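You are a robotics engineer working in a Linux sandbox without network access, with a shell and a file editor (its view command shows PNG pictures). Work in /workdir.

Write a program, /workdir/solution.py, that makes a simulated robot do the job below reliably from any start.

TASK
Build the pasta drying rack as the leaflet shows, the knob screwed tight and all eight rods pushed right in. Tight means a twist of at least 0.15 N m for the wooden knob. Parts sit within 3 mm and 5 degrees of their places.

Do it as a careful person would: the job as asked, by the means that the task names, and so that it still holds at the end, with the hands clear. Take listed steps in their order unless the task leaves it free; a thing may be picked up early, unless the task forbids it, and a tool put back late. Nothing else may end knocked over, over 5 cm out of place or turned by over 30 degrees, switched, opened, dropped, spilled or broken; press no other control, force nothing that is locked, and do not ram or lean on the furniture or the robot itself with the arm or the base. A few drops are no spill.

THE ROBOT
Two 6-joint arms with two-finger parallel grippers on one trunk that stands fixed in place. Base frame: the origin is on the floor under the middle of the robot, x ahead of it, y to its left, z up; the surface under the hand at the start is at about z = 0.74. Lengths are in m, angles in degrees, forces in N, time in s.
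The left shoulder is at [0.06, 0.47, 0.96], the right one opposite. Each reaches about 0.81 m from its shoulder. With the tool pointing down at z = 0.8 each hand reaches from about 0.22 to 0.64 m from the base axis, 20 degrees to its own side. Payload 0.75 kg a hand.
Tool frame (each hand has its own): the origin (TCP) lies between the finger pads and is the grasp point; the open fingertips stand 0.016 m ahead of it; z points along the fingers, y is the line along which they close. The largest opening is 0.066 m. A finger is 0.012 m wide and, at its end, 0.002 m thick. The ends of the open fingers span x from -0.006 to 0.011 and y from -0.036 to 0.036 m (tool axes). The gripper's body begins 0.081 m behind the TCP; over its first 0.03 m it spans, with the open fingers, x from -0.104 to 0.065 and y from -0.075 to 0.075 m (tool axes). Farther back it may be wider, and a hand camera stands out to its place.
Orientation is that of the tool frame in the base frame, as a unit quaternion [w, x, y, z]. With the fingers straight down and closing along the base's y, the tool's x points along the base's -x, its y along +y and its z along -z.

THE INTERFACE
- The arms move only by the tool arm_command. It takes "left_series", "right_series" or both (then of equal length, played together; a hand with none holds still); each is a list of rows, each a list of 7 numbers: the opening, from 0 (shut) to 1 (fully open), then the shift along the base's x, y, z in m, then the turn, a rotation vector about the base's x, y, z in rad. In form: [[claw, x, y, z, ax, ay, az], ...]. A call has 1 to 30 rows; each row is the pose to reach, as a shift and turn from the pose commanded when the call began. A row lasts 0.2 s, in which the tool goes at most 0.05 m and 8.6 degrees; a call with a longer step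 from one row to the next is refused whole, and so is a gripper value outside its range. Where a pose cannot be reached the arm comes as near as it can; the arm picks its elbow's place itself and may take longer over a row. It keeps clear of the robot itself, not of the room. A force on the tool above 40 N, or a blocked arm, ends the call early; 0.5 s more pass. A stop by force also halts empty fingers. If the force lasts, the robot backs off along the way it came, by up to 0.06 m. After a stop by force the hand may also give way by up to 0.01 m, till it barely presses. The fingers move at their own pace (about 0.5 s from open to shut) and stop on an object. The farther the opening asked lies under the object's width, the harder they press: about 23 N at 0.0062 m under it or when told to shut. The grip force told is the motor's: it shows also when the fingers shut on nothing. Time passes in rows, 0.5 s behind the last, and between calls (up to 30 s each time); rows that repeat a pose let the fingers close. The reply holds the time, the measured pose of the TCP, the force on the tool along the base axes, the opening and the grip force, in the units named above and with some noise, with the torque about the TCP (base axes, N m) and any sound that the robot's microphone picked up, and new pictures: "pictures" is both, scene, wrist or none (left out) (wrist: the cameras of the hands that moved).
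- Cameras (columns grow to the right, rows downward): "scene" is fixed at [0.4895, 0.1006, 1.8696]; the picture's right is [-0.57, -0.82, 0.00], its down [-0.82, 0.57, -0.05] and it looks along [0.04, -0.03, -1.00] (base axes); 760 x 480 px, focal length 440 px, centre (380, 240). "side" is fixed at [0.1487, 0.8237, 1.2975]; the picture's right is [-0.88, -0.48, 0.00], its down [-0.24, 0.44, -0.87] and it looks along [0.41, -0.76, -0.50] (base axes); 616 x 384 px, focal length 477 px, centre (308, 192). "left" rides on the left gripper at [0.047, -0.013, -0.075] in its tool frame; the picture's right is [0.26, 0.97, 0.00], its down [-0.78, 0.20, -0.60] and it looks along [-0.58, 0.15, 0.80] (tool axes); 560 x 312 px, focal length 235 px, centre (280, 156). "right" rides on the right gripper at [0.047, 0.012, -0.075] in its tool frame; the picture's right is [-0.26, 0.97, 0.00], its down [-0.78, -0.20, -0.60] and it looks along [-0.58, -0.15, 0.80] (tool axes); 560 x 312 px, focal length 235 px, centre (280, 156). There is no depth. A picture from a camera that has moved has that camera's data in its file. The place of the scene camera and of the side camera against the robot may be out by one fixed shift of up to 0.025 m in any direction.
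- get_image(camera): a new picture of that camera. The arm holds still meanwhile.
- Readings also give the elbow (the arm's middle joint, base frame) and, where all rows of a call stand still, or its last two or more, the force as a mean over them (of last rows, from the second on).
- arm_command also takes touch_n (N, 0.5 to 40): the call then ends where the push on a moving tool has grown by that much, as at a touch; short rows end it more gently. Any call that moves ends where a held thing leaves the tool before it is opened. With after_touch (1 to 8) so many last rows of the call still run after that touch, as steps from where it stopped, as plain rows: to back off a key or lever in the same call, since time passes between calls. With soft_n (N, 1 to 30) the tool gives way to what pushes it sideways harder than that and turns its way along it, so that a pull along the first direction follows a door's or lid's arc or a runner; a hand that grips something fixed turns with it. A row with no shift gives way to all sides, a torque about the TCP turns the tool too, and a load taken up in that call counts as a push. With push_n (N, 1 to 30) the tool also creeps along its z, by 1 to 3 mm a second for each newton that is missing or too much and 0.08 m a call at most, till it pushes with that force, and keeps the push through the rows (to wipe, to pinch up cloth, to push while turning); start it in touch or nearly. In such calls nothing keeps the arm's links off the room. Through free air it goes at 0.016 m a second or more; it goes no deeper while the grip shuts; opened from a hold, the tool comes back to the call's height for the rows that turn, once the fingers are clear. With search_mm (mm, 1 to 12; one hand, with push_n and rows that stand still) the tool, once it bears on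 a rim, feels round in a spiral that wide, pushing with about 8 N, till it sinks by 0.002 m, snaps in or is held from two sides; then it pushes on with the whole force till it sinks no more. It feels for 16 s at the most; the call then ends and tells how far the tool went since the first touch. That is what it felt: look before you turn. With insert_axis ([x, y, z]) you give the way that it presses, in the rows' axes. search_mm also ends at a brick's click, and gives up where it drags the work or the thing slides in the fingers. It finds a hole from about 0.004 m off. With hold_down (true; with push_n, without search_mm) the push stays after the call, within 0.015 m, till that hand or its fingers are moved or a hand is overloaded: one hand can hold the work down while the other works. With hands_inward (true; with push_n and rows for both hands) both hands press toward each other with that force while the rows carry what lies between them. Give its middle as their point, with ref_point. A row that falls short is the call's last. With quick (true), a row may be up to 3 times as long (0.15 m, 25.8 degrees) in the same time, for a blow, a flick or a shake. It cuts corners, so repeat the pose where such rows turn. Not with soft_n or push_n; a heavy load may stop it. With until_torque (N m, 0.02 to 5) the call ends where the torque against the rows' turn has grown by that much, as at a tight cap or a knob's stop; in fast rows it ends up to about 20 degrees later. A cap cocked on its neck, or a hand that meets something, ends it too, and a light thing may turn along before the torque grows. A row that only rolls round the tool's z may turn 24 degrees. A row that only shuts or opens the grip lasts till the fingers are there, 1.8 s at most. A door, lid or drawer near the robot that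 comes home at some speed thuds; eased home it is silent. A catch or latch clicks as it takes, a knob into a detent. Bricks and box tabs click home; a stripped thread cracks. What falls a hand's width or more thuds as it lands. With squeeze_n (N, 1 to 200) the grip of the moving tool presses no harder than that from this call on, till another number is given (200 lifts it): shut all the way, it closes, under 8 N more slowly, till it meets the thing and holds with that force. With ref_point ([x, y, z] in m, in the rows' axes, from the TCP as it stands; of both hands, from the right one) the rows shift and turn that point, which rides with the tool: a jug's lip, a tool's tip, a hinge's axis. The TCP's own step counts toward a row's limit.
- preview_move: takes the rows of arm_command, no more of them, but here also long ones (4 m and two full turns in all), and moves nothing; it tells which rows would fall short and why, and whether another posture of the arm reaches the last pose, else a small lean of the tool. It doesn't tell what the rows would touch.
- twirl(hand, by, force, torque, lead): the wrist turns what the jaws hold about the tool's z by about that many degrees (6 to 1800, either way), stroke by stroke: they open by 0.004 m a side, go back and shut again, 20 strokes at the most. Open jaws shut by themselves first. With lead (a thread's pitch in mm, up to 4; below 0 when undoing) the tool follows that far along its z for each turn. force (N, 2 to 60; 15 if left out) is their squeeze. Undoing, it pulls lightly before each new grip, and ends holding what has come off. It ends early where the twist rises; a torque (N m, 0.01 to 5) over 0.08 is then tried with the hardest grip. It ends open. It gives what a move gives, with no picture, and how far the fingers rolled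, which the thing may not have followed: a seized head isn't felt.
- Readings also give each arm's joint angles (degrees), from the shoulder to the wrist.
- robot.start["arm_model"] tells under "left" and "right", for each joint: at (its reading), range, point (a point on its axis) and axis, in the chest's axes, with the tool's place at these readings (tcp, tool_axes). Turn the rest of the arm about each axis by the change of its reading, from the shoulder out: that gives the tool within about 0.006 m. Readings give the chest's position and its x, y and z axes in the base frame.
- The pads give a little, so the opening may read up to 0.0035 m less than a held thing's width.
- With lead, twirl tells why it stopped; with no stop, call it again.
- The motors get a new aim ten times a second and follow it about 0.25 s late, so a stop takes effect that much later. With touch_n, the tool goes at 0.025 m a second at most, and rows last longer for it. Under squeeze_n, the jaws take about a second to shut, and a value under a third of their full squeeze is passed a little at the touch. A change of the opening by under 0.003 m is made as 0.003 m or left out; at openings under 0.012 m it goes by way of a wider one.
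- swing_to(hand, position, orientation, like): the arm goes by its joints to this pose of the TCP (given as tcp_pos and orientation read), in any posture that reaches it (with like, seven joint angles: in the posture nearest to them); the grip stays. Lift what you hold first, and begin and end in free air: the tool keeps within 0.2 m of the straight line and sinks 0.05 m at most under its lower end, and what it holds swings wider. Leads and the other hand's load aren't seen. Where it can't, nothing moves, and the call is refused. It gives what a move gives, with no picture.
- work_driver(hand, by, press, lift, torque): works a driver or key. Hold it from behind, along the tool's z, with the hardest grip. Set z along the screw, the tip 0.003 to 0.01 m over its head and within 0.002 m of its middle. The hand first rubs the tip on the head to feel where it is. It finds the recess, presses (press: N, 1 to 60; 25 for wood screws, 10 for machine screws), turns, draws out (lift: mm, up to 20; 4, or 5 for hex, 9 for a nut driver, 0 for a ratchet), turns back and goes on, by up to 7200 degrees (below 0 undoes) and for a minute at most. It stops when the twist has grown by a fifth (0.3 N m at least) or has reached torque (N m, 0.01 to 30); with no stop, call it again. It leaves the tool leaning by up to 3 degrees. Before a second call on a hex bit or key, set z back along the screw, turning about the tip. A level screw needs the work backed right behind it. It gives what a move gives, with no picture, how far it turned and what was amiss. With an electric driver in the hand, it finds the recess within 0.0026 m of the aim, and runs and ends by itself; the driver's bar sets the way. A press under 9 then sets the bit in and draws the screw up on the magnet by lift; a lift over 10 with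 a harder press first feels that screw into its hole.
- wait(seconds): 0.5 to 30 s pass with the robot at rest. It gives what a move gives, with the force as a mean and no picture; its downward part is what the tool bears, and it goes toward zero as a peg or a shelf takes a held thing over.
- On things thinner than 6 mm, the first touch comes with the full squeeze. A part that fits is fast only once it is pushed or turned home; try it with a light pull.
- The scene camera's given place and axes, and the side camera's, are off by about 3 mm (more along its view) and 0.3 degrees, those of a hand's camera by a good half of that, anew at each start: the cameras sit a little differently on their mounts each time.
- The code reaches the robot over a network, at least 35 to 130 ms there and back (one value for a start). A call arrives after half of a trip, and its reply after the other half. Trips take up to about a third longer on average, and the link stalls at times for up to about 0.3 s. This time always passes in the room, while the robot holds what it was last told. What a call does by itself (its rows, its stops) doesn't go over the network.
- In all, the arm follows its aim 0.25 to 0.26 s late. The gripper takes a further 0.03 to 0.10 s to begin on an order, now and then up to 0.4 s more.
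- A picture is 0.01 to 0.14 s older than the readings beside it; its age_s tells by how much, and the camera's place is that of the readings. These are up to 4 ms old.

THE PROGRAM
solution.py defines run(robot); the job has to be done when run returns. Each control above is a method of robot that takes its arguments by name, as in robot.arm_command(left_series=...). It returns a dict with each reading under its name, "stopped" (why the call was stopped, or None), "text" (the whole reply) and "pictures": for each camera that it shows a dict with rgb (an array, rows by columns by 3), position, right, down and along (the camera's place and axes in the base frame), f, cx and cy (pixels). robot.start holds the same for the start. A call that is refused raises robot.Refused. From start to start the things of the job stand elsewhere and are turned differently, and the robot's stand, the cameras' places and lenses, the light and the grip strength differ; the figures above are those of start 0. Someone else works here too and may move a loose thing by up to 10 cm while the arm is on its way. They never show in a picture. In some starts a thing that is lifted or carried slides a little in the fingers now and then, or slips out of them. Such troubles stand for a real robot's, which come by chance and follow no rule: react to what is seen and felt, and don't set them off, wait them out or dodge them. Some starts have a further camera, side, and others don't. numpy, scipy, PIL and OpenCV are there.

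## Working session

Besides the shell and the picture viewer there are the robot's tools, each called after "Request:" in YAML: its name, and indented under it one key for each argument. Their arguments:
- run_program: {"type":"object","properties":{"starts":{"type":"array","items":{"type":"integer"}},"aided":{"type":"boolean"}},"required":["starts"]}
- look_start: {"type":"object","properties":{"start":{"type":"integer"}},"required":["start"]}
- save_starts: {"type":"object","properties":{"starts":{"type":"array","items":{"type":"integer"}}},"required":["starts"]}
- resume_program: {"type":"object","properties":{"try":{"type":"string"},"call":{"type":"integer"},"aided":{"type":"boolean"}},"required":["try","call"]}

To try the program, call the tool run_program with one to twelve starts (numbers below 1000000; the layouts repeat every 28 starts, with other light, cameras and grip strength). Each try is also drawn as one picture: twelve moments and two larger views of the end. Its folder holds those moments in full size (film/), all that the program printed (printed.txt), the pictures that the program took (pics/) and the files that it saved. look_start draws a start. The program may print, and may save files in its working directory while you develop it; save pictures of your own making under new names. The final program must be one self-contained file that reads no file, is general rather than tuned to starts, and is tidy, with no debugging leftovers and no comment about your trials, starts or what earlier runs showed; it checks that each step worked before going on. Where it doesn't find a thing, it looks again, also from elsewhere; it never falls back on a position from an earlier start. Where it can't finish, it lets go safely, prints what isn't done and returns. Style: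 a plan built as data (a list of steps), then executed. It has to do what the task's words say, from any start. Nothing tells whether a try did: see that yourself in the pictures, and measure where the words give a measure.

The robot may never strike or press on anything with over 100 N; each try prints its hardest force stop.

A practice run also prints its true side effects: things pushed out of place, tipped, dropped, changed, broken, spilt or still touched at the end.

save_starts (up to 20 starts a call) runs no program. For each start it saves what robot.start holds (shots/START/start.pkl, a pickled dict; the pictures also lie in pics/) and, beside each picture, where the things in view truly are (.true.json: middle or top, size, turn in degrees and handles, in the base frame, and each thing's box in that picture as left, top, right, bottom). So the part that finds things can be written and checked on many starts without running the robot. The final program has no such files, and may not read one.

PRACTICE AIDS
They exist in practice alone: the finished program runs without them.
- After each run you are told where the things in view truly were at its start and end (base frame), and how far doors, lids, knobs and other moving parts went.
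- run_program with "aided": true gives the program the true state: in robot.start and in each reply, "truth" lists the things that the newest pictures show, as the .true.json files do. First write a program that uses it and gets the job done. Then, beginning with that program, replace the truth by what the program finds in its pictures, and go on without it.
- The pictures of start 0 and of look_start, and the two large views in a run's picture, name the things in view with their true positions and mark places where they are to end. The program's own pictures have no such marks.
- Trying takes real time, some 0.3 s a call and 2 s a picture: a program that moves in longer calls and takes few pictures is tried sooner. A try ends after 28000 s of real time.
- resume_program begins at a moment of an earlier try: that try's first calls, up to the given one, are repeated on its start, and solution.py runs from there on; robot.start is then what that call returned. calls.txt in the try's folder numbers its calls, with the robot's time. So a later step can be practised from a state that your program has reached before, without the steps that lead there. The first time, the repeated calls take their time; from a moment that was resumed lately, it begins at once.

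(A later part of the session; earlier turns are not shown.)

```bash
cd /workdir; cat dev/src/30_fit.py dev/src/55_lookout.py
```

```text
# ---------------------------------------------------------------- fitting shapes to pictures

TINTING = np.array([[1 / 3, 1, 0], [1 / 3, -1, 1], [1 / 3, 0, -1]], np.float32)


class Unknown:
    """Numbers to be found, each with the spread that is expected of it."""

    def __init__(self, spread):
        self.spread = np.maximum(np.array(spread, float), 1e-7)
        self.value = np.zeros(len(self.spread))
        self.expected = np.zeros(len(self.spread))
        self.doubt = np.diag(self.spread ** 2)


def spread(across, along, tip, spin):
    """Spread of a pose: shifts across and along its z in mm, turns across and about its z in degrees."""
    return np.r_[np.array([across, across, along]) / 1000, np.array([tip, tip, spin]) * DEG]


def carried(offset):
    """Turns a small step of a pose into the step of what is fixed to it at this offset."""
    return np.block([[offset.R.T, -offset.R.T @ skew(offset.p)], [np.zeros((3, 3)), offset.R.T]])


class Guess:
    """A pose that depends on unknowns, and on the pose of a parent if it has one."""

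    def __init__(self, base, own=None, parent=None, terms=()):
        self.base, self.parent = base, parent
        self.own = None if own is None else Unknown(own)
        self.terms = list(terms) + ([] if own is None else [(self.own, np.eye(6))])

    def relative(self):
        return self.base.nudged(sum((M @ unknown.value for unknown, M in self.terms), np.zeros(6)))

    def pose(self):
        return self.relative() if self.parent is None else self.parent.pose() @ self.relative()

    def dependence(self):
        if self.parent is None:
            return self.terms
        return self.terms + [(unknown, carried(self.relative()) @ M) for unknown, M in self.parent.dependence()]


def hidden(eye, points, solids):
    """Which points lie behind or in one of the boxes."""
    blocked = np.zeros(len(points), bool)
    for at, half in solids:
        start, way = at.local(eye), (points - eye) @ at.R
        way = np.where(np.abs(way) < 1e-9, 1e-9, way)
        near, far = (0.0003 - half - start) / way, (half - 0.0003 - start) / way
        enter, leave = np.minimum(near, far).max(1), np.maximum(near, far).min(1)
        blocked |= (enter < leave) & (enter < 1) & (enter > 0)
    return blocked


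class View:
    """One picture and the pose of its camera."""

    def __init__(self, picture, camera):
        self.image = cv2.GaussianBlur(picture["rgb"].astype(np.float32), (0, 0), 0.7)
        self.f = picture["f"]
        self.centre = np.array([picture["cx"], picture["cy"]]) - 0.5
        self.camera = camera
        self.clear = np.zeros(self.image.shape[:2], np.uint8)
        self.clear[3:-3, 3:-3] = 1
        self.solids, self.hands, self.maps = [], {}, {}
        dx, dy = (cv2.Sobel(self.image, cv2.CV_32F, *order, scale=0.125) for order in ((1, 0), (0, 1)))
        self.tensor = [cv2.GaussianBlur((a * b).sum(2), (0, 0), 0.8) for a, b in ((dx, dx), (dx, dy), (dy, dy))]
        self.grain = max(2.0, 1.3 * float(np.sqrt(np.median(self.tensor[0] + self.tensor[2]))))

    def project(self, points, camera=None):
        seen = (camera or self.camera).local(points)
        return seen[..., :2] / np.maximum(seen[..., 2:], 1e-3) * self.f + self.centre

    def rays(self, pixels):
        pixels = np.atleast_2d(pixels)
        return np.c_[(pixels - self.centre) / self.f, np.ones(len(pixels))] @ self.camera.R.T

    def shows(self, pixels):
        rows, columns = self.clear.shape
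        return self.clear[np.clip(pixels[..., 1] + 0.5, 0, rows - 1).astype(int),
                          np.clip(pixels[..., 0] + 0.5, 0, columns - 1).astype(int)] > 0

    def mask_fingers(self, tool, opening):
        covered = np.zeros_like(self.clear)
        for hull, side in itertools.product(FINGER_HULLS, (1, -1)):
            pixels = self.project(tool((hull + opening / 2 * EY) * (1, side, 1)))
            cv2.fillConvexPoly(covered, cv2.convexHull(np.round(pixels).astype(np.int32)), 1)
        self.clear &= 1 - cv2.dilate(covered, np.ones((5, 5), np.uint8))

    def edge_map(self, reach):
        """For eight directions, how near each pixel is to an edge across that direction."""
        if reach not in self.maps:
            xx, xy, yy = self.tensor
            layers = []
            for angle in np.arange(8) * np.pi / 8:
                lead = np.maximum(np.cos(2 * angle) * (xx - yy) + np.sin(2 * angle) * 2 * xy - 0.6 * (xx + yy), 0) * 2.5
                layer = (lead / (lead + (2 * self.grain) ** 2) * self.clear).astype(np.float32)
                if reach > 1:
                    layer = cv2.dilate(cv2.blur(layer, (3, 3)), np.ones((reach | 1, reach | 1), np.uint8))
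                    layer = cv2.GaussianBlur(layer, (0, 0), reach / 2.5)
                layer = np.where(self.clear > 0, layer, 0.6 * layer + 0.15)
                layers.append(layer.astype(np.float16))
            self.maps[reach] = np.array(layers)
        return self.maps[reach]

    def find_edges(self, pixels, normals, reach):
        """How far along each normal the likeliest edge lies, and how clear it is."""
        steps = np.arange(-reach - 1, reach + 1.01, 0.5)
        along = normals[:, ::-1] * (1, -1)
        profile = 0
        for offset in (-1.5, 0, 1.5):
            grid = ((pixels + offset * along)[:, None] + normals[:, None] * steps[:, None]).astype(np.float32)
            profile = profile + cv2.remap(self.image, grid[..., 0], grid[..., 1], cv2.INTER_LINEAR,
                                          borderMode=cv2.BORDER_REPLICATE) / 3
        slope = np.linalg.norm(profile[:, 2:] - profile[:, :-2], axis=2)
        before, here, after = slope[:, :-2], slope[:, 1:-1], slope[:, 2:]
        clarity = here ** 2 / (here ** 2 + (1.5 * self.grain) ** 2) * ((here >= before) & (here > after))
        k = (clarity * here ** 0.25 * np.exp(-0.5 * (steps[2:-2] / (0.6 * reach)) ** 2)).argmax(1)
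        pick = np.arange(len(k)), k
        bend = np.minimum(before[pick] - 2 * here[pick] + after[pick], -1e-6)
        distance = steps[2:-2][k] + np.clip(0.25 * (before[pick] - after[pick]) / bend, -0.5, 0.5)
        return distance, clarity[pick] * self.shows(pixels + normals * distance[:, None])


def rod_evidence(view, pose, steps):
    """For each of the steps along a rod's axis, how much the view's edges and colours speak for the rod's being there."""
    axis = pose(np.outer(steps, UP))
    side = unit(np.cross(pose.R[:, 2], view.camera.p - axis))[:, None]
    angles = np.array([-90, 90, -40, -20, 0, 20, 40])[:, None] * DEG
    points = axis[:, None] + ROD_RADIUS * (np.cos(angles) * np.cross(side, pose.R[:, 2]) + np.sin(angles) * side)
    pixels = view.project(points).astype(np.float32)
    shown = view.shows(pixels) & (view.camera.local(points)[..., 2] > 0.015)
    shown &= ~hidden(view.camera.p, points.reshape(-1, 3), view.solids).reshape(shown.shape)
    along = np.gradient(pixels[:, 4], axis=0)
    distance, clarity = view.find_edges(pixels[:, :2].reshape(-1, 2), np.repeat(unit(along)[:, ::-1] * (1, -1), 2, 0), 2)
    support = np.full(shown.shape, 0.4)
    support[:, :2] = (clarity * np.exp(-0.5 * distance ** 2)).reshape(-1, 2)
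    colours = np.log(cv2.remap(view.image, pixels[..., 0], pixels[..., 1], cv2.INTER_LINEAR) + 8) @ TINTING
    for end, line in itertools.product((1, -1), range(2, 7)):
        sure, half = np.nonzero(shown[:, line] & (np.abs(steps) < 0.06))[0][::end][-20:], steps * end >= 0
        if len(sure) > 5:
            apart = (colours[half, line] - np.median(colours[sure, line], 0)) / (0.25, 0.05, 0.06)
            support[half, line] = np.exp(-0.5 * (apart ** 2).sum(1))
    return ((support - 0.4) * shown) @ np.repeat([1 / 2, 1 / 5], (2, 5)) * np.minimum(np.linalg.norm(along, axis=1), 1.5)


class Fit:
    """Finds the unknowns for which the shapes' edges lie on the pictures' edges.

    Each sighting is (view, guess of its camera, [(name, shape, guess of its pose), ...]).
    """

    def __init__(self, sightings):
        self.sightings = sightings
        self.slots, size = {}, 0
        for _, camera, bodies in sightings:
            for guess in [camera] + [body[2] for body in bodies]:
                for unknown, _ in guess.dependence():
                    if unknown not in self.slots:
                        self.slots[unknown] = slice(size, size + len(unknown.spread))
                        size += len(unknown.spread)
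        self.spread = np.concatenate([unknown.spread for unknown in self.slots])
        self.random = np.random.default_rng(0)
        self.match, self.seen, self.score = {}, {}, 0.0

    def get(self):
        return np.concatenate([unknown.value - unknown.expected for unknown in self.slots]) / self.spread

    def put(self, x):
        for unknown, slot in self.slots.items():
            unknown.value = unknown.expected + x[slot] * unknown.spread

    def samples(self, view, camera, bodies, gap):
        """Visible edge points: pixels, normals, their change with the unknowns, body names, points per edge."""
        eye = camera.pose()
        poses = [guess.pose() for _, _, guess in bodies]
        solids = view.solids + [(pose @ at, half) for pose, body in zip(poses, bodies) for at, half in body[1].solids]
        found = []
        for (name, shape, guess), pose in zip(bodies, poses):
            local, ways, counts = shape.outline(pose.local(eye.p), gap / view.f)
            points = pose(local)
            keep = (eye.local(points)[:, 2] > 0.015) & view.shows(view.project(points, eye))
            keep[keep] = ~hidden(eye.p, points[keep], solids)
            local, ways, counts, seen = local[keep], ways[keep], counts[keep], eye.local(points[keep])
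            lens = np.zeros((len(seen), 2, 3))
            lens[:, 0, 0] = lens[:, 1, 1] = 1
            lens[:, :, 2] = -seen[:, :2] / seen[:, 2:]
            lens *= view.f / seen[:, 2, None, None]
            moved = lens @ (eye.R.T @ pose.R)
            by_body = np.concatenate([moved, np.cross(local[:, None], moved)], 2)
            by_camera = -np.concatenate([lens, np.cross(seen[:, None], lens)], 2)
            J = np.zeros((len(seen), 2, len(self.spread)))
            for change, source in ((by_body, guess), (by_camera, camera)):
                for unknown, M in source.dependence():
                    J[..., self.slots[unknown]] += change @ (M * unknown.spread)
            normals = unit(np.einsum("nij,nj->ni", moved, ways))[:, ::-1] * (1, -1)
            found.append((view.project(points[keep], eye), normals, J, np.full(len(seen), name), counts))
        return [np.concatenate(column) for column in zip(*found)]

    def refine(self, reaches=(4, 3, 2, 2)):
        x = self.get()
        for reach in reaches:
            rows = []
            for view, camera, bodies in self.sightings:
                pixels, normals, J, names, counts = self.samples(view, camera, bodies, 3)
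                if len(pixels):
                    rows.append((*view.find_edges(pixels, normals, reach), np.einsum("ni,nij->nj", normals, J), names, counts))
            if not rows:
                self.match, self.seen, self.score = {}, {}, -np.inf
                return self
            distance, clarity, J, names, counts = (np.concatenate(column) for column in zip(*rows))
            step, width = np.zeros(len(x)), reach / 3.5
            for _ in range(6):
                weight = clarity ** 2 / (1 + ((distance - J @ step) / width) ** 2) ** 2 / (0.4 * width ** 2 + 0.02 * counts)
                H = J.T @ (J * weight[:, None]) + np.eye(len(x))
                step = np.linalg.solve(H, J.T @ (weight * distance) - x)
            x = x + step
            self.put(x)
        agree = clarity * np.exp(-0.5 * ((distance - J @ step) / 0.7) ** 2)
        self.match = {name: float(agree[names == name].mean()) for name in set(names)}
        self.seen = {name: float(agree[names == name].sum()) for name in set(names)}
        self.score = float((agree - 0.25).sum() - x @ x / 2)
        doubt = np.linalg.inv(H) * np.outer(self.spread, self.spread)
        for unknown, slot in self.slots.items():
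            unknown.doubt = doubt[slot, slot]
        return self

    def candidates(self, count):
        """A few different values of the unknowns that suit the pictures, by a narrowing random search."""
        x0 = self.get()
        parts = [(view, *self.samples(view, camera, bodies, 5)[:3]) for view, camera, bodies in self.sightings]
        parts = [part for part in parts if len(part[1])]
        if not parts:
            return []
        J = np.concatenate([np.einsum("ni,nij->nj", part[2], part[3]) for part in parts])
        gains, axes = np.linalg.eigh(J.T @ J / len(J))
        gains = np.sqrt(np.maximum(gains, 1e-9))
        swarm = self.random.normal(size=(2500, len(x0))) * self.random.uniform(0.3, 1.3, (2500, 1))
        for reach in [r for r in (16, 8, 4) if r < gains[-1]] + [4, 2, 2, 1]:
            score = -(swarm ** 2).sum(1) / 2
            for view, pixels, normals, slope in parts:
                layers = view.edge_map(reach)
                moved = pixels + 0.5 + ((swarm - x0) @ slope.reshape(-1, len(x0)).T).reshape(len(swarm), -1, 2)
                layer = np.round(np.arctan2(normals[:, 1], normals[:, 0]) / (np.pi / 8)).astype(int) % 8
                score += layers[layer, np.clip(moved[..., 1], 0, layers.shape[1] - 1).astype(int),
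                                np.clip(moved[..., 0], 0, layers.shape[2] - 1).astype(int)].sum(1, dtype=np.float32)
            swarm, best = swarm[np.argsort(-score)[:400]], []
            while len(swarm) and len(best) < 24:
                best.append(swarm[0])
                swarm = swarm[np.linalg.norm((swarm - swarm[0]) @ axes * gains, axis=1) > 0.6 * reach + 0.6]
            best = np.array(best)
            jitter = self.random.normal(size=(1200, len(x0))) * np.minimum(0.5, 0.4 * reach / gains) @ axes.T
            swarm = np.vstack([best, best[(len(best) * self.random.random(1200) ** 2).astype(int)] + jitter])
        return list(best[:count])

    def search(self, count=4):
        results = []
        for x in [self.get()] + self.candidates(count):
            self.put(x)
            results.append((self.refine((4, 2.5, 2)).score, self.get()))
        self.put(max(results, key=lambda result: result[0])[1])
        return self.refine((2, 2))


# ---------------------------------------------------------------- finding things, and finding them again

FOUND, SURE = 1.05, 1.15
ON_ITS_SIDE = {"pale hub": HUB_HALF, "dark hub": HUB_HALF, "spacer": SPACER_HALF, "knob": 0.0102,
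               "post": POST_HALF, "rod": ROD_RADIUS}


def restings(kind):
    """The ways in which a thing can lie on a level top."""
    lying = [Pose((0, 0, ON_ITS_SIDE[kind]), ry((74 if kind == "knob" else 90) * DEG))] if kind in ON_ITS_SIDE else []
    return lying if kind in ("post", "rod") else [Pose()] + lying


def square(point, half):
    return np.clip([point[:2] - half, point[:2] + half], *WORK_AREA)


class Lookout:
    """Keeps track of the things that lie loose on the table."""

    def __init__(self, world):
        self.world = world

    def survey(self):
        world = self.world
        world.things = {}
        for arm in world.arms.values():
            arm.rest()
            world.park(arm)
        overview = world.shoot("scene")
        groups = [(kind, {kind: Pose()}) for kind in ("leaflet", "foot")]
        groups += [("rods on rest", {f"rest {i + 1}": Pose(), **{f"rod {4 * i + j + 1}": ON_REST[j] for j in range(4)}})
                   for i in range(2)]
        groups += [(kind, {kind: Pose()}) for kind in ("spacer", "dark hub", "knob", "pale hub")]
        groups += [("post in holder", {"holder": Pose(), "post": IN_HOLDER})]
        for kind, members in groups:
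            quality, pose = Search(world.screened(world.view(overview), ()), kind).best()
            note("survey", kind, round(quality, 2), pose.p, round(pose.yaw / DEG))
            for name, offset in members.items():
                world.things[name] = Thing(name, pose @ offset)
                world.things[name].missing = quality < FOUND and kind != "leaflet"
        Calibration(world).run(overview)
        for kind, members in groups:
            things = [world.things[name] for name in members]
            if things[0].missing:
                pose, _ = self.hunt(things, [(kind, Pose())])
                for thing, offset in zip(things, members.values()):
                    thing.place, thing.missing = pose @ offset, False

    def heights(self, places):
        """The height of what a thing would lie on at each of the places."""
        heights, points = np.full(len(places), TABLE), np.c_[places, np.full(len(places), TABLE)]
        for kind, half, top in (("rest", (0.065, 0.08), ROD_REST_HEIGHT - ROD_RADIUS), ("foot", FOOT_HALF, FOOT_HEIGHT)):
            for thing in self.world.all(kind):
                heights[np.all(np.abs(thing.pose.local(points)[:, :2]) < half, 1) & (not thing.missing)] = TABLE + top
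        return heights

    def search(self, view, things, ways, area=WORK_AREA):
        """How well the likeliest of the ways (kind, resting) suits the view, its pose and its kind."""
        view = self.world.screened(view, [other for other in self.world.things.values()
                                          if other.kind == "rest" or any(map(other.rests_on, things))])
        found = [(*Search(view, kind, resting).best(area, self.heights), kind) for kind, resting in ways]
        note("search", view.name, [(kind, round(q, 2), pose.p.round(3).tolist()) for q, pose, kind in found])
        return max(found, key=lambda each: each[0])

    def hunt(self, things, ways):
        """Searches from above, then with the hands' cameras at the likeliest spots and all over the table."""
        world, last, found = self.world, things[0].pose.p * (1, 1, 0) + TABLE * UP, []
        for arm in world.arms.values():
            world.park(arm)
        view = world.look("scene")
        for _ in range(3):
            found.append(self.search(view, things, ways))
            view.solids = view.solids + placed(found[-1][1], SHAPES[found[-1][2]].bulk)
        grid = [np.array([x, y, TABLE]) for x in (0.4, 0.7) for y in (-0.42, -0.14, 0.14, 0.42)]
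        spots = [(pose.p, 0.04) for quality, pose, _ in found if quality > 0.85]
        spots += [(spot, 0.22) for spot in [last] + sorted(grid, key=lambda spot: norm(spot - last))]
        for spot, half in spots:
            arm = world.nearest_arm(spot)
            shot = world.sight(world.other(arm) if world.held(arm) else arm, spot, 0, 15, 0, 0.22)
            if shot:
                found.append(self.search(world.view(shot), things, ways, square(spot, half)))
                if found[-1][0] > SURE:
                    return found[-1][1:]
        quality, pose, kind = max(found, key=lambda each: each[0])
        if quality < FOUND:
            raise Trouble(f"the {things[0].name} is nowhere to be seen")
        return pose, kind

    def retrieve(self, thing):
        """Finds a thing that was moved or has fallen."""
        things, ways = [thing], [(thing.kind, resting) for resting in restings(thing.kind)]
        if thing.kind == "post":
            things, ways = things + self.world.all("holder"), ways + [("post in holder", Pose())]
        pose, kind = self.hunt(things, ways)
        if kind == "post in holder":
            things[1].place, pose = pose, pose @ IN_HOLDER
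        if kind == "foot":
            pose = pose @ Pose(R=rz(thing.pose.yaw - pose.yaw - wrap(thing.pose.yaw - pose.yaw, np.pi / 2)))
        thing.place, thing.missing, thing.tumbled = pose, False, kind not in ("foot", "post in holder")

    def review(self):
        """Looks from above whether the loose parts are still where they were, and finds those that are not."""
        world = self.world
        view = world.look("scene")
        for thing in world.things.values():
            if thing.carrier is None and thing.kind in COLOURS and thing.kind not in ("leaflet", "rod"):
                standing = thing.kind == "post" and not thing.tumbled
                things = [world.things["holder"], thing] if standing else [thing]
                pose = things[0].pose
                screened = world.screened(view, [other for other in world.things.values() if any(map(other.rests_on, things))])
                search = Search(screened, "post in holder" if standing else thing.kind, Pose(R=pose.R) if thing.tumbled else Pose())
                if not thing.missing and search.shown(pose.p) > 0.9:
                    quality = search.best(square(pose.p, 0.012), lambda places: pose.p[2])[0]
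                    note("review", thing.name, round(quality, 2))
                    thing.missing = quality < 0.8
        for thing in world.things.values():
            if thing.missing:
                self.retrieve(thing)
```

```bash
cd /workdir; cat dev/src/60_hands.py; cat dev/mk.py dev/full.py dev/devlog.py dev/load.py dev/sub.py
```

```text
# ---------------------------------------------------------------- choosing grasps and postures

WIDTHS = {"post": 2 * POST_HALF, "pale hub": 2 * HUB_HALF, "dark hub": 2 * HUB_HALF, "spacer": 2 * SPACER_HALF,
          "knob": 0.032, "rod": 2 * ROD_RADIUS}
GRIP_POINTS = {"post": (0.08, 0.115, 0.148), "pale hub": (HUB_HEIGHT / 2,), "dark hub": (HUB_HEIGHT / 2,),
               "spacer": (SPACER_HEIGHT / 2,), "knob": (0.021,), "rod": (-0.025, 0.0, 0.025)}
STRETCHES = {"post": [(0, 0, 0), (3, 9, 0), (3, -9, 0), (6, 18, 0), (6, -18, 0)],
             "spacer": [(0, 0, 0), (3, 15, 0), (3, -15, 0)], "knob": [(0, 0, 0), (1, 0, 0.004), (3, 0, 0.007)],
             "pale hub": [(0, 0, 0), (1, 0, 0.011), (3, 0, 0.021)], "dark hub": [(0, 0, 0), (1, 0, 0.011), (3, 0, 0.021)]}
HOOKING = {"foot": (FOOT_HEIGHT - 0.009, 10, 13), "pale hub": (HUB_HEIGHT - 0.006, 4, 3), "dark hub": (HUB_HEIGHT - 0.006, 4, 3)}
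STAND_OFF = 0.055
POST_LEAN = 1.9 * DEG


def open_for(thing):
    return min(FULL_OPENING, WIDTHS[thing.kind] + (0.02 if thing.kind == "rod" else 0.035))


def backed(tool, distance):
    return tool.shifted(-distance * tool.R[:, 2])


def grasps(thing):
    """Poses of the tool, in the thing's axes, that close the fingers level on it, each with a cost."""
    pose, axis = thing.pose, thing.pose.R[:, 2]
    if thing.kind not in ("rod", "knob"):
        across = [side * pose.R[:, i] for side in (1, -1) for i in (0, 1) if abs(pose.R[2, i]) < 0.5]
    elif abs(axis[2]) > 0.9:
        across = [rz(angle * DEG)[:, 0] for angle in range(0, 360, 15)]
    else:
        across = [side * unit(np.cross(UP, axis)) for side in (1, -1)]
    tilts = [tilt for tilt in range(-90, 91, 5) if tilt % 10 == 0 or 30 < abs(tilt) < 60]
    palm = stacked(HAND_BODY)
    for square_on, height, tilt, (cost, twist, short) in itertools.product(
            across, GRIP_POINTS[thing.kind], tilts, STRETCHES.get(thing.kind, [(0, 0, 0)])):
        y = rz(twist * DEG) @ square_on
        ahead = unit(np.cross(y, UP))
        z = ahead * np.sin(tilt * DEG) - UP * np.cos(tilt * DEG)
        z = unit(z - y * (y @ z))
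        tool = backed(Pose(pose((0, 0, height)) - short * np.sign(tilt) * ahead, np.c_[np.cross(y, z), y, z]), GRIP_DEPTH)
        floor = TABLE + (0.0075 if thing.kind == "rod" and pose.p[2] > TABLE + 0.013 else 0.0035)
        lowest = tool([(x, 0, 0.02) for x in (-0.006, 0.006)] + [(x, 0, 0.008) for x in (-0.012, 0.012)])[:, 2].min()
        grasp = pose.inv() @ tool.shifted(max(0, floor - lowest) * UP)
        if thing.kind not in ("rod", "post") or gaps_between(palm, stacked(placed(grasp.inv(), thing.shape.bulk))).min() > 0.008:
            yield cost, grasp


def squared(kind, place):
    """A thing's place in the tool once the closing fingers have centred it and turned it flat against them."""
    y = place.R[1]
    flat = unit(y * (1, 1, 0)) if kind in ("rod", "knob") else np.sign(y) * (np.abs(y) == np.abs(y).max())
    centre = place.local(GRIP_DEPTH * UP)[2] * UP
    R = place.R @ turn(np.cross(flat, y))
    return Pose(place(centre) * (1, 0, 1) - R @ centre, R)


def before(thing, tool, distance):
    """The tool that far from the thing on its way there, which is a steep way for what lies on the table."""
    away = -tool.R[:, 2]
    if thing.pose.p[2] < TABLE + 0.025:
        away = unit(away * (1, 1, 0) + UP * max(away[2], 1.7 * norm(away[:2])))
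    return tool.shifted(distance * away)


def pick_tools(thing, grasp):
    """The tool's poses before, at and after the pick."""
    tool = thing.pose @ grasp
    return [before(thing, tool, STAND_OFF), tool] + [tool.shifted(0.05 * UP)] * (thing.carrier is None)


def hook_tool(arm, thing, point):
    """The steepest pose with the shut fingertips in the thing's hole when the thing is at the point; or None."""
    for tilt in np.arange(0, 56, 2) * DEG:
        R = tool_axes(heading(point - arm.chain.shoulder), tilt)
        tool = Pose(point + HOOKING[thing.kind][0] * UP - R @ (0.007 * np.sin(tilt), 0, 0.021), R)
        q = arm.posture(tool)
        if q is not None and abs(q[3]) < 1 and q[2] > 42 * DEG and q[1] < 67 * DEG:
            return tool
    return None


class Joint:
    """Where a thing goes: its possible seats on a carrier, the mouth, the way in and how far it goes."""

    def __init__(self, carrier, seats, mouth, way, depth, tilt=None, witnesses=()):
        self.carrier, self.seats, self.depth, self.tilt = carrier, seats, depth, tilt
        self.mouth, self.way = np.array(mouth, float), np.array(way, float)
        self.witnesses = list(witnesses) or [carrier]
        self.level = bool(abs(self.inward[2]) < 0.5)

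    @property
    def inward(self):
        return self.carrier.pose.R @ self.way

    @property
    def opening(self):
        return self.carrier.pose(self.mouth)

    def beyond(self, course):
        """How far the carrier has been pushed past where the course has it."""
        return (self.carrier.pose.p - course.carrier.pose.p) @ course.inward

    def tool(self, seat, grasp, short=0.0):
        """The tool's pose when the thing is that far short of its seat."""
        return (self.carrier.pose @ seat @ grasp).shifted(-short * self.inward)

    def tools(self, seat, grasp):
        home = self.tool(seat, grasp)
        return [self.tool(seat, grasp, self.depth + 0.024), home, backed(home, 0.04)]

    def tip(self, seat):
        """The point of the thing that goes in first, in its own axes."""
        return seat.local(self.mouth + self.depth * self.way)

    def misfit(self, thing, seat):
        """How far the thing is short of its seat, how far its tip is off to the side, and its slant."""
        wanted = self.carrier.pose @ seat
        miss = thing.pose(self.tip(seat)) - wanted(self.tip(seat))
        slant = rotvec(thing.pose.R @ wanted.R.T)
        if thing.kind in ("rod", "knob"):
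            slant = np.cross(thing.pose.R[:, 2], wanted.R[:, 2])
        return -miss @ self.inward, norm(np.cross(miss, self.inward)), norm(slant)

    def course(self, offset=(0, 0)):
        """The joint as it lies under the push, aimed up and aside by the offset; a level push leans the post."""
        if not self.level:
            return self
        hub, post, way = self.carrier.pose, self.carrier.carrier.pose, unit(self.inward * (1, 1, 0))
        corner = np.abs(way @ post.R[:, :2]).sum()
        lean = (corner * POST_LEAN - way @ post.R[:, 2]) * np.cross(UP, way)
        leaned = hub.swung(post.p + corner * POST_HALF * way, lean).shifted(np.dot(offset, [UP, np.cross(UP, way)]))
        give = (leaned(self.mouth) - hub(self.mouth)) @ way
        return Joint(Thing(self.carrier.name, leaned), self.seats, self.mouth - give * self.way, self.way, self.depth + give)

    def dislike(self, tool):
        """How badly the hand's own camera sees the joint."""
        if self.level:
            x, _, z = tool.local(self.carrier.pose(self.mouth + self.depth * self.way))
            return min(3.0, ((np.arctan2(0.047 - x, z + 0.075) - 45 * DEG) / (20 * DEG)) ** 2)
        return 0.0 if self.tilt is None else ((np.arctan2(-tool.R[2, 0], -tool.R[2, 2]) - self.tilt) / (25 * DEG)) ** 2

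    def bad_side(self, eye, other_eye):
        """How badly the joint is seen from the eye, if it is perhaps seen from another eye as well."""
        cost = ((np.arcsin(unit(self.opening - eye) @ self.inward) - 20 * DEG) / (22 * DEG)) ** 2
        if other_eye is not None:
            cost += 5 * np.dot(*unit(np.cross([eye, other_eye] - self.opening, self.inward))) ** 2
        return cost


class Planner:
    """Chooses how to hold things and from where to watch; 'whim' varies the choice after a mishap."""

    def __init__(self, world):
        self.world, self.whim, self.random = world, 0.0, np.random.default_rng(2)

    def chance(self):
        return self.whim * self.random.random()

    def seat(self, space, joint, grasp, limit=40.0, least=0.0015):
        """The cheapest (cost, seat, joint angles) for a thing held like this; or None."""
        best = None
        for seat in joint.seats:
            tools = joint.tools(seat, grasp)
            dislike = joint.dislike(tools[1]) + self.chance()
            rated = dislike < limit and space.rate(tools, least, limit - dislike)
            if rated:
                limit = rated[0] + dislike
                best = limit, seat, rated[1]
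        return best

    def grasp(self, thing, joint, arms, limit=25.0):
        """The cheapest (cost, arm, grasp) that suits the pick and, if one is given, the joint; or None."""
        best, least = None, 0.0015 - 0.001 * self.whim
        for arm in arms:
            space = self.world.space(arm, [thing], open_for(thing), other_at=[])
            picks = [(cost, space.rate(pick_tools(thing, grasp), least, limit - cost), grasp) for cost, grasp in grasps(thing)]
            picks = [(cost + rated[0] + self.chance(), grasp) for cost, rated, grasp in picks if rated]
            for cost, grasp in sorted(picks, key=lambda pick: pick[0]):
                held = squared(thing.kind, grasp.inv()).inv()
                seated = cost < limit and (self.seat(space, joint, held, (limit - cost) / 2) if joint else [0.0])
                if seated:
                    limit = cost + 2 * seated[0]
                    best = limit, arm, grasp
        return best

    def grasp_at(self, thing, place, *conditions):
        """The cheapest grasp if the thing lay at the place."""
        was = thing.carrier, thing.place
        thing.carrier, thing.place = None, place
        choice = self.grasp(thing, *conditions)
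        thing.carrier, thing.place = was
        return choice

    def drag(self, thing, points, ignore=()):
        """The arm that can slide the thing through the points, and its joint angles above the first; or None."""
        for arm in sorted(self.world.arms.values(), key=lambda arm: norm(points[-1] - arm.chain.shoulder)):
            tools = [hook_tool(arm, thing, point) for point in points]
            if all(tools):
                tools = [before(thing, tools[0], 0.07), *tools, before(thing, tools[-1], 0.07)]
                rated = self.world.space(arm, [thing, *ignore], 0.0, other_at=[]).rate(tools, 0.004)
                if rated:
                    return arm, rated[1][0]
        return None

    def vantage(self, watcher, joint, shown, other_at):
        """Joint angles from which the watcher's camera sees each (shape, pose, spot) round that spot; or None."""
        world, point, other = self.world, np.mean([spot for *_, spot in shown], 0), self.world.other(watcher)
        space, view = world.space(watcher, opening=FULL_OPENING, other_at=other_at), world.look(watcher.name)
        solids = arm_boxes(other, other_at[0], other.opening) + [
            box for thing in world.things.values() if not thing.arm for box in placed(thing.pose, thing.shape.solids)]
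        mount, choices = world.mounts[watcher.name], []
        other_eye = other.tool(other_at[0])(world.mounts[other.name].p) if joint.level and world.held(other) else None
        for azimuth, tilt, roll, distance, aim in itertools.product(range(-90, 91, 18), range(0, 76, 15), (0, 50, -50),
                                                                    (0.06, 0.1, 0.15, 0.21), (0.46, 0.25)):
            R = tool_axes(heading(point - watcher.chain.shoulder) + azimuth * DEG, tilt * DEG, roll * DEG)
            tool = Pose(point - R @ (mount.p[0] - aim * (distance - mount.p[2]), 0, distance), R)
            cost = joint.bad_side(tool(mount.p), other_eye) + (distance / 0.12) ** 2 + (roll / 100) ** 2
            cost += 8 * np.sum(~view.shows(view.project([spot for *_, spot in shown], tool @ mount)))
            choices.append((cost + self.chance(), tool))
        best, limit = None, 30.0
        for cost, tool in sorted(choices, key=lambda choice: choice[0]):
            rated = cost < limit and space.rate([tool], 0.02, limit - cost)
            if rated:
                eye = tool @ mount
                losses = []
                for shape, pose, spot in shown:
                    points = pose(shape.outline(pose.local(eye.p), 0.02)[0])
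                    points = points[np.linalg.norm(points - spot, axis=1) < 0.05]
                    lost = hidden(eye.p, points, solids) | ~view.shows(view.project(points, eye))
                    cost += 6 * (lost.mean() if len(points) else 1)
                    losses.append(round(float(lost.mean()), 1) if len(points) else 1)
                if cost + rated[0] < limit:
                    best, limit = rated[1][0], cost + rated[0]
                    info = losses, other_eye is not None and round(np.arccos(np.dot(*unit(np.cross([eye.p, other_eye] - joint.opening, joint.inward)))) / DEG), round(np.arcsin(unit(joint.opening - eye.p) @ joint.inward) / DEG), round(norm(joint.opening - eye.p) * 1e3), round(rated[0], 1)
        note("vantage", watcher.name, round(float(limit), 1), best is not None and info)
        return best

    def free_places(self, thing, near, shunned=()):
        """Places on the table with room round them for the thing, the nearest to the point first."""
        world, resting = self.world, restings(thing.kind)[0]
        boxes = stacked(list(shunned) + FURNITURE[1:] + [box for other in world.things.values() if other is not thing
                                                         and not other.arm for box in placed(other.pose, other.shape.bulk)])
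        low, high = sorted(rest.pose.p[1] for rest in world.all("rest"))
        places = [Pose((x, y, TABLE), rz(self.random.uniform(-np.pi, np.pi))) @ resting
                  for x in np.arange(0.28, 0.66, 0.025) for y in np.arange(low - 0.15, high + 0.15, 0.025)]
        rooms = [gaps_between(stacked(placed(place, thing.shape.bulk)), boxes).min() for place in places]
        places = sorted((place for place, room in zip(places, rooms) if room > 0.055), key=lambda place: norm(place.p - near))
        slots = [rest.pose @ at for rest in world.all("rest") for at in ON_REST if thing.kind == "rod"]
        return [slot for slot in slots if all(norm(rod.pose.p - slot.p) > 0.03 for rod in world.all("rod"))] + places
# mk.py exp [run call] -> solution.py
import sys,glob,pickle
s=''.join(open(f).read() for f in sorted(glob.glob('/workdir/dev/src/*.py')) if '90_' not in f)+open('/workdir/dev/devlog.py').read()
if len(sys.argv)>2:
    S=pickle.load(open(sorted(glob.glob(f'/workdir/runs/{sys.argv[2]}*'))[0]+'/states.pkl','rb')); c=int(sys.argv[3])
    s+='RESUME = '+repr({**S[c],'call':c})+'\n'
s+=open(f'/workdir/dev/{sys.argv[1]}.py').read(); compile(s,'solution.py','exec'); open('/workdir/solution.py','w').write(s)
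def experiment(W):
    done = [title for title, *_ in PLAN].index(RESUME['tag']) + 1 if RESUME and RESUME['tag'] in [t for t, *_ in PLAN] else FROM
    build(Rack(W), PLAN[done:UPTO])
FROM, UPTO = 0, None
ATTEMPTS = 6


# ---- development logging (not part of the final program)
import pickle, time, traceback, os, base64, zlib
np.set_printoptions(precision=2, suppress=True, linewidth=200)
LOG = []
_TXT = []
_FITS = []
def note(*a):
    _TXT.append(f"[{len(LOG)-1}] " + " ".join(str(x) for x in a))
def draw(fit, i=0, sc=2, crop=None):
    view, camera, bodies = fit.sightings[i]
    px, n, *_ = fit.samples(view, camera, bodies, 3)
    im = cv2.resize(view.image.clip(0, 255).astype(np.uint8)[..., ::-1], None, fx=sc, fy=sc, interpolation=cv2.INTER_CUBIC)
    if len(px):
        d, c = view.find_edges(px, n, 2)
        for p, dd, cc in zip(px, d, c):
            cv2.circle(im, tuple(np.round((p + .5) * sc - .5).astype(int)), 0 if sc < 2 else 1, (0, 255, 0) if cc > .4 and abs(dd) < .8 else (255, 0, 255), -1)
        if crop:
            m = np.clip((px.mean(0) * sc - np.array(crop) / 2), 0, np.array(im.shape[1::-1]) - crop).astype(int); im = im[m[1]:m[1] + crop[1], m[0]:m[0] + crop[0]]
    elif crop: im = im[:crop[1], :crop[0]]
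    return im
def keep_fit(fit, tag):
    for i in range(len(fit.sightings)):
        im = draw(fit, i, 2); cv2.putText(im, f'{len(LOG)-1} {tag}', (5, 30), 0, 1, (0, 255, 255), 2)
        _FITS.append((len(LOG) - 1, tag, cv2.imencode('.jpg', im, [cv2.IMWRITE_JPEG_QUALITY, 50])[1].tobytes()))
class Recorder:
    def __init__(s, robot):
        s._r = robot; s.start = robot.start; s.Refused = robot.Refused
        LOG.append(('start', {}, s._slim(robot.start)))
    def _slim(s, r):
        r = dict(r)
        r['pictures'] = {k: {**{a: b for a, b in v.items() if a != 'rgb'}, 'png': cv2.imencode('.webp', v['rgb'], [cv2.IMWRITE_WEBP_QUALITY, 93])[1].tobytes()} for k, v in r.get('pictures', {}).items()}
        return r
    def __getattr__(s, name):
        def f(**k):
            r = getattr(s._r, name)(**k); LOG.append((name, k, s._slim(r)))
            if r.get('stopped'): note('STOP', name, r['stopped'])
            return r
        return f
def _flat(o):
    if isinstance(o, Pose): return ('P', o.p.tolist(), o.R.tolist())
    if isinstance(o, np.ndarray): return ('A', o.tolist())
    if isinstance(o, Arm): return ('arm', o.name)
    if isinstance(o, Thing): return ('thing', o.name)
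    if isinstance(o, dict): return ('D', [(_flat(k), _flat(v)) for k, v in o.items()])
    if isinstance(o, (list, tuple)): return ('L', [_flat(v) for v in o])
    return ('V', o.item() if isinstance(o, np.generic) else o)
def _unflat(t, W):
    k = t[0]
    return Pose(t[1], t[2]) if k == 'P' else np.array(t[1]) if k == 'A' else W.arms[t[1]] if k == 'arm' else W.things[t[1]] if k == 'thing' else \
        {_unflat(a, W): _unflat(b, W) for a, b in t[1]} if k == 'D' else [_unflat(v, W) for v in t[1]] if k == 'L' else t[1]
STATES = {}
def checkpoint(W, tag):
    skip = ('link', 'chain', 'shape', 'arms', 'things')
    f = lambda o: {k: _flat(v) for k, v in vars(o).items() if k not in skip}
    STATES[len(LOG) - 1 + CALL0[0]] = dict(tag=tag, world=f(W), arms={h: f(a) for h, a in W.arms.items()}, things={n: f(t) for n, t in W.things.items()},
                                model={k: W.link.reading[k] for k in ('arm_model', 'chest position')})
    note('CHECKPOINT', tag, len(LOG) - 1 + CALL0[0]); open('notes.txt', 'w').write("\n".join(_TXT) + "\n")
CALL0 = [0]
def restore(link, S):
    CALL0[0] = S['call']; link.reading.update(S['model'])
    W = World.__new__(World); W.link = link; W.arms = {h: Arm(link, h) for h in HANDS}; W.things = {n: Thing(n, Pose()) for n in S['things']}
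    for o, d in [(W, S['world'])] + [(W.arms[h], S['arms'][h]) for h in HANDS] + [(W.things[n], d) for n, d in S['things'].items()]:
        for k, v in d.items():
            if k != 'arm': setattr(o, k, _unflat(v, W))
    return W
def truth_things(T):
    out = {}; rods = []
    for t in T:
        n = t['name']; p = np.array(t['centre']); R = rz(t['yaw'] * DEG)
        if n in ('rod rest', 'post holder'): continue
        if n == 'rod': rods.append(Pose(p, R @ rx(np.pi / 2))); continue
        n = {'marble foot': 'foot', 'square post': 'post', 'green spacer': 'spacer', 'wooden knob': 'knob'}.get(n, n)
        p[2] = .77 if n == 'post' else .74; out[n] = Pose(p, R)
    if 'post' in out: out['holder'] = out['post'].shifted(-.03 * UP)
    rods.sort(key=lambda P: -P.p[1])
    for i, P in enumerate(rods): out[f'rod {i+1}'] = P
    for i in range(len(rods) // 4):
        g = rods[4 * i:4 * i + 4]; out[f'rest {i+1}'] = Pose(np.mean([P.p for P in g], 0) * (1, 1, 0) + .74 * UP, rz(heading(g[0].R[:, 2])))
    return out
def truth_of(W, name):
    n = {'foot': 'marble foot', 'post': 'square post', 'spacer': 'green spacer', 'knob': 'wooden knob'}.get(name, name.rstrip('0123456789 '))
    c = [t for t in W.link.reading.get('truth', []) if t['name'] == n]
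    t = min(c, key=lambda t: norm(t['centre'] - W.things[name].pose.p)) if c else None
    return t and (t['centre'], t['yaw'], t['tilt'])
SERVO = []
def servo_log(arm, path, way, turned, free):
    SERVO.append((len(LOG) - 1, arm.name, free, np.array(path[-3:]), len(path), way, turned, arm.q, arm.force.copy(), arm.trim[1].copy(), arm.trim[-1].copy(), arm.zero.copy()))
def save_log():
    pickle.dump(SERVO, open('servo.pkl', 'wb'))
    pickle.dump(LOG, open('log.pkl', 'wb')); open('notes.txt', 'w').write("\n".join(_TXT) + "\n")
    pickle.dump(STATES, open('states.pkl', 'wb')); pickle.dump(_FITS, open('fits.pkl', 'wb'))
def run(robot):
    t0 = time.time(); link = Link(Recorder(robot))
    try:
        experiment(restore(link, RESUME) if RESUME else World(link))
    except Exception:
        note(traceback.format_exc()); print(traceback.format_exc()[-600:])
    finally:
        note('real', round(time.time() - t0), 'cpu', round(time.process_time()), 'sim', link.reading['time_s']); save_log()
RESUME = None
import glob,sys
for _f in sorted(glob.glob('/workdir/dev/src/[0-8]*.py'))+['/workdir/dev/devlog.py']: exec(compile(open(_f).read(),_f,'exec'))
import json
def note(*a): print(*a)
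def dec(p):
    if 'rgb' not in p: p['rgb']=cv2.imdecode(np.frombuffer(p['png'],np.uint8),1)
    return p
def sheet(ims,cols,out='/workdir/pics/m1.png'):
    h=max(i.shape[0] for i in ims);w=max(i.shape[1] for i in ims);S=np.zeros((h*((len(ims)+cols-1)//cols),w*cols,3),np.uint8)
    for k,i in enumerate(ims): S[k//cols*h:k//cols*h+i.shape[0],k%cols*w:k%cols*w+i.shape[1]]=i
    cv2.imwrite(out,S)
class Lk:
    def __init__(s,st): s.reading=dict(st)
def rundir(r): return sorted(glob.glob(f'/workdir/runs/{r}*'))[0]
def getlog(r): return pickle.load(open(rundir(r)+'/log.pkl','rb'))
def world_at(r,c):
    S=pickle.load(open(rundir(r)+'/states.pkl','rb')); L=getlog(r); lk=Lk(L[0][2]); return restore(lk,{**S[c],'call':c}),L
def view_at(W,L,i,cam=None):
    for n,k,r in L[:i+1]: W.link.reading.update(r)
    cam=cam or L[i][1].get('camera') or list(L[i][2]['pictures'])[0]
    return W.view(Shot(W,cam,dec(L[i][2]['pictures'][cam])))
def true_world(k):
    st=pickle.load(open(f'/workdir/shots/{k}/start.pkl','rb')); W=World(Lk(st)); TT={}
    for f in glob.glob(f'/workdir/shots/{k}/pics/*.true.json'):
        for t in json.load(open(f))['things']: TT[t['name'],tuple(t['centre'])]=t
    T=truth_things([t for t in TT.values() if t['name']!='leaflet'])
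    W.things={n:Thing(n,P) for n,P in T.items() if n in SHAPES or n[:3] in('rod','res')}
    return W
def sub(f,a,b,n=1):
    import glob
    f=glob.glob('/workdir/dev/src/'+f+'*')[0]; s=open(f).read(); assert s.count(a)>=1,(f,a); assert n!=1 or s.count(a)==1,(f,a,s.count(a)); open(f,'w').write(s.replace(a,b))
def cut(f,a,b,new):
    import glob
    f=glob.glob('/workdir/dev/src/'+f+'*')[0]; s=open(f).read(); assert s.count(a)==1,(f,a,s.count(a)); i=s.index(a); j=s.index(b,i+1) if b else len(s); open(f,'w').write(s[:i]+new+s[j:])
```

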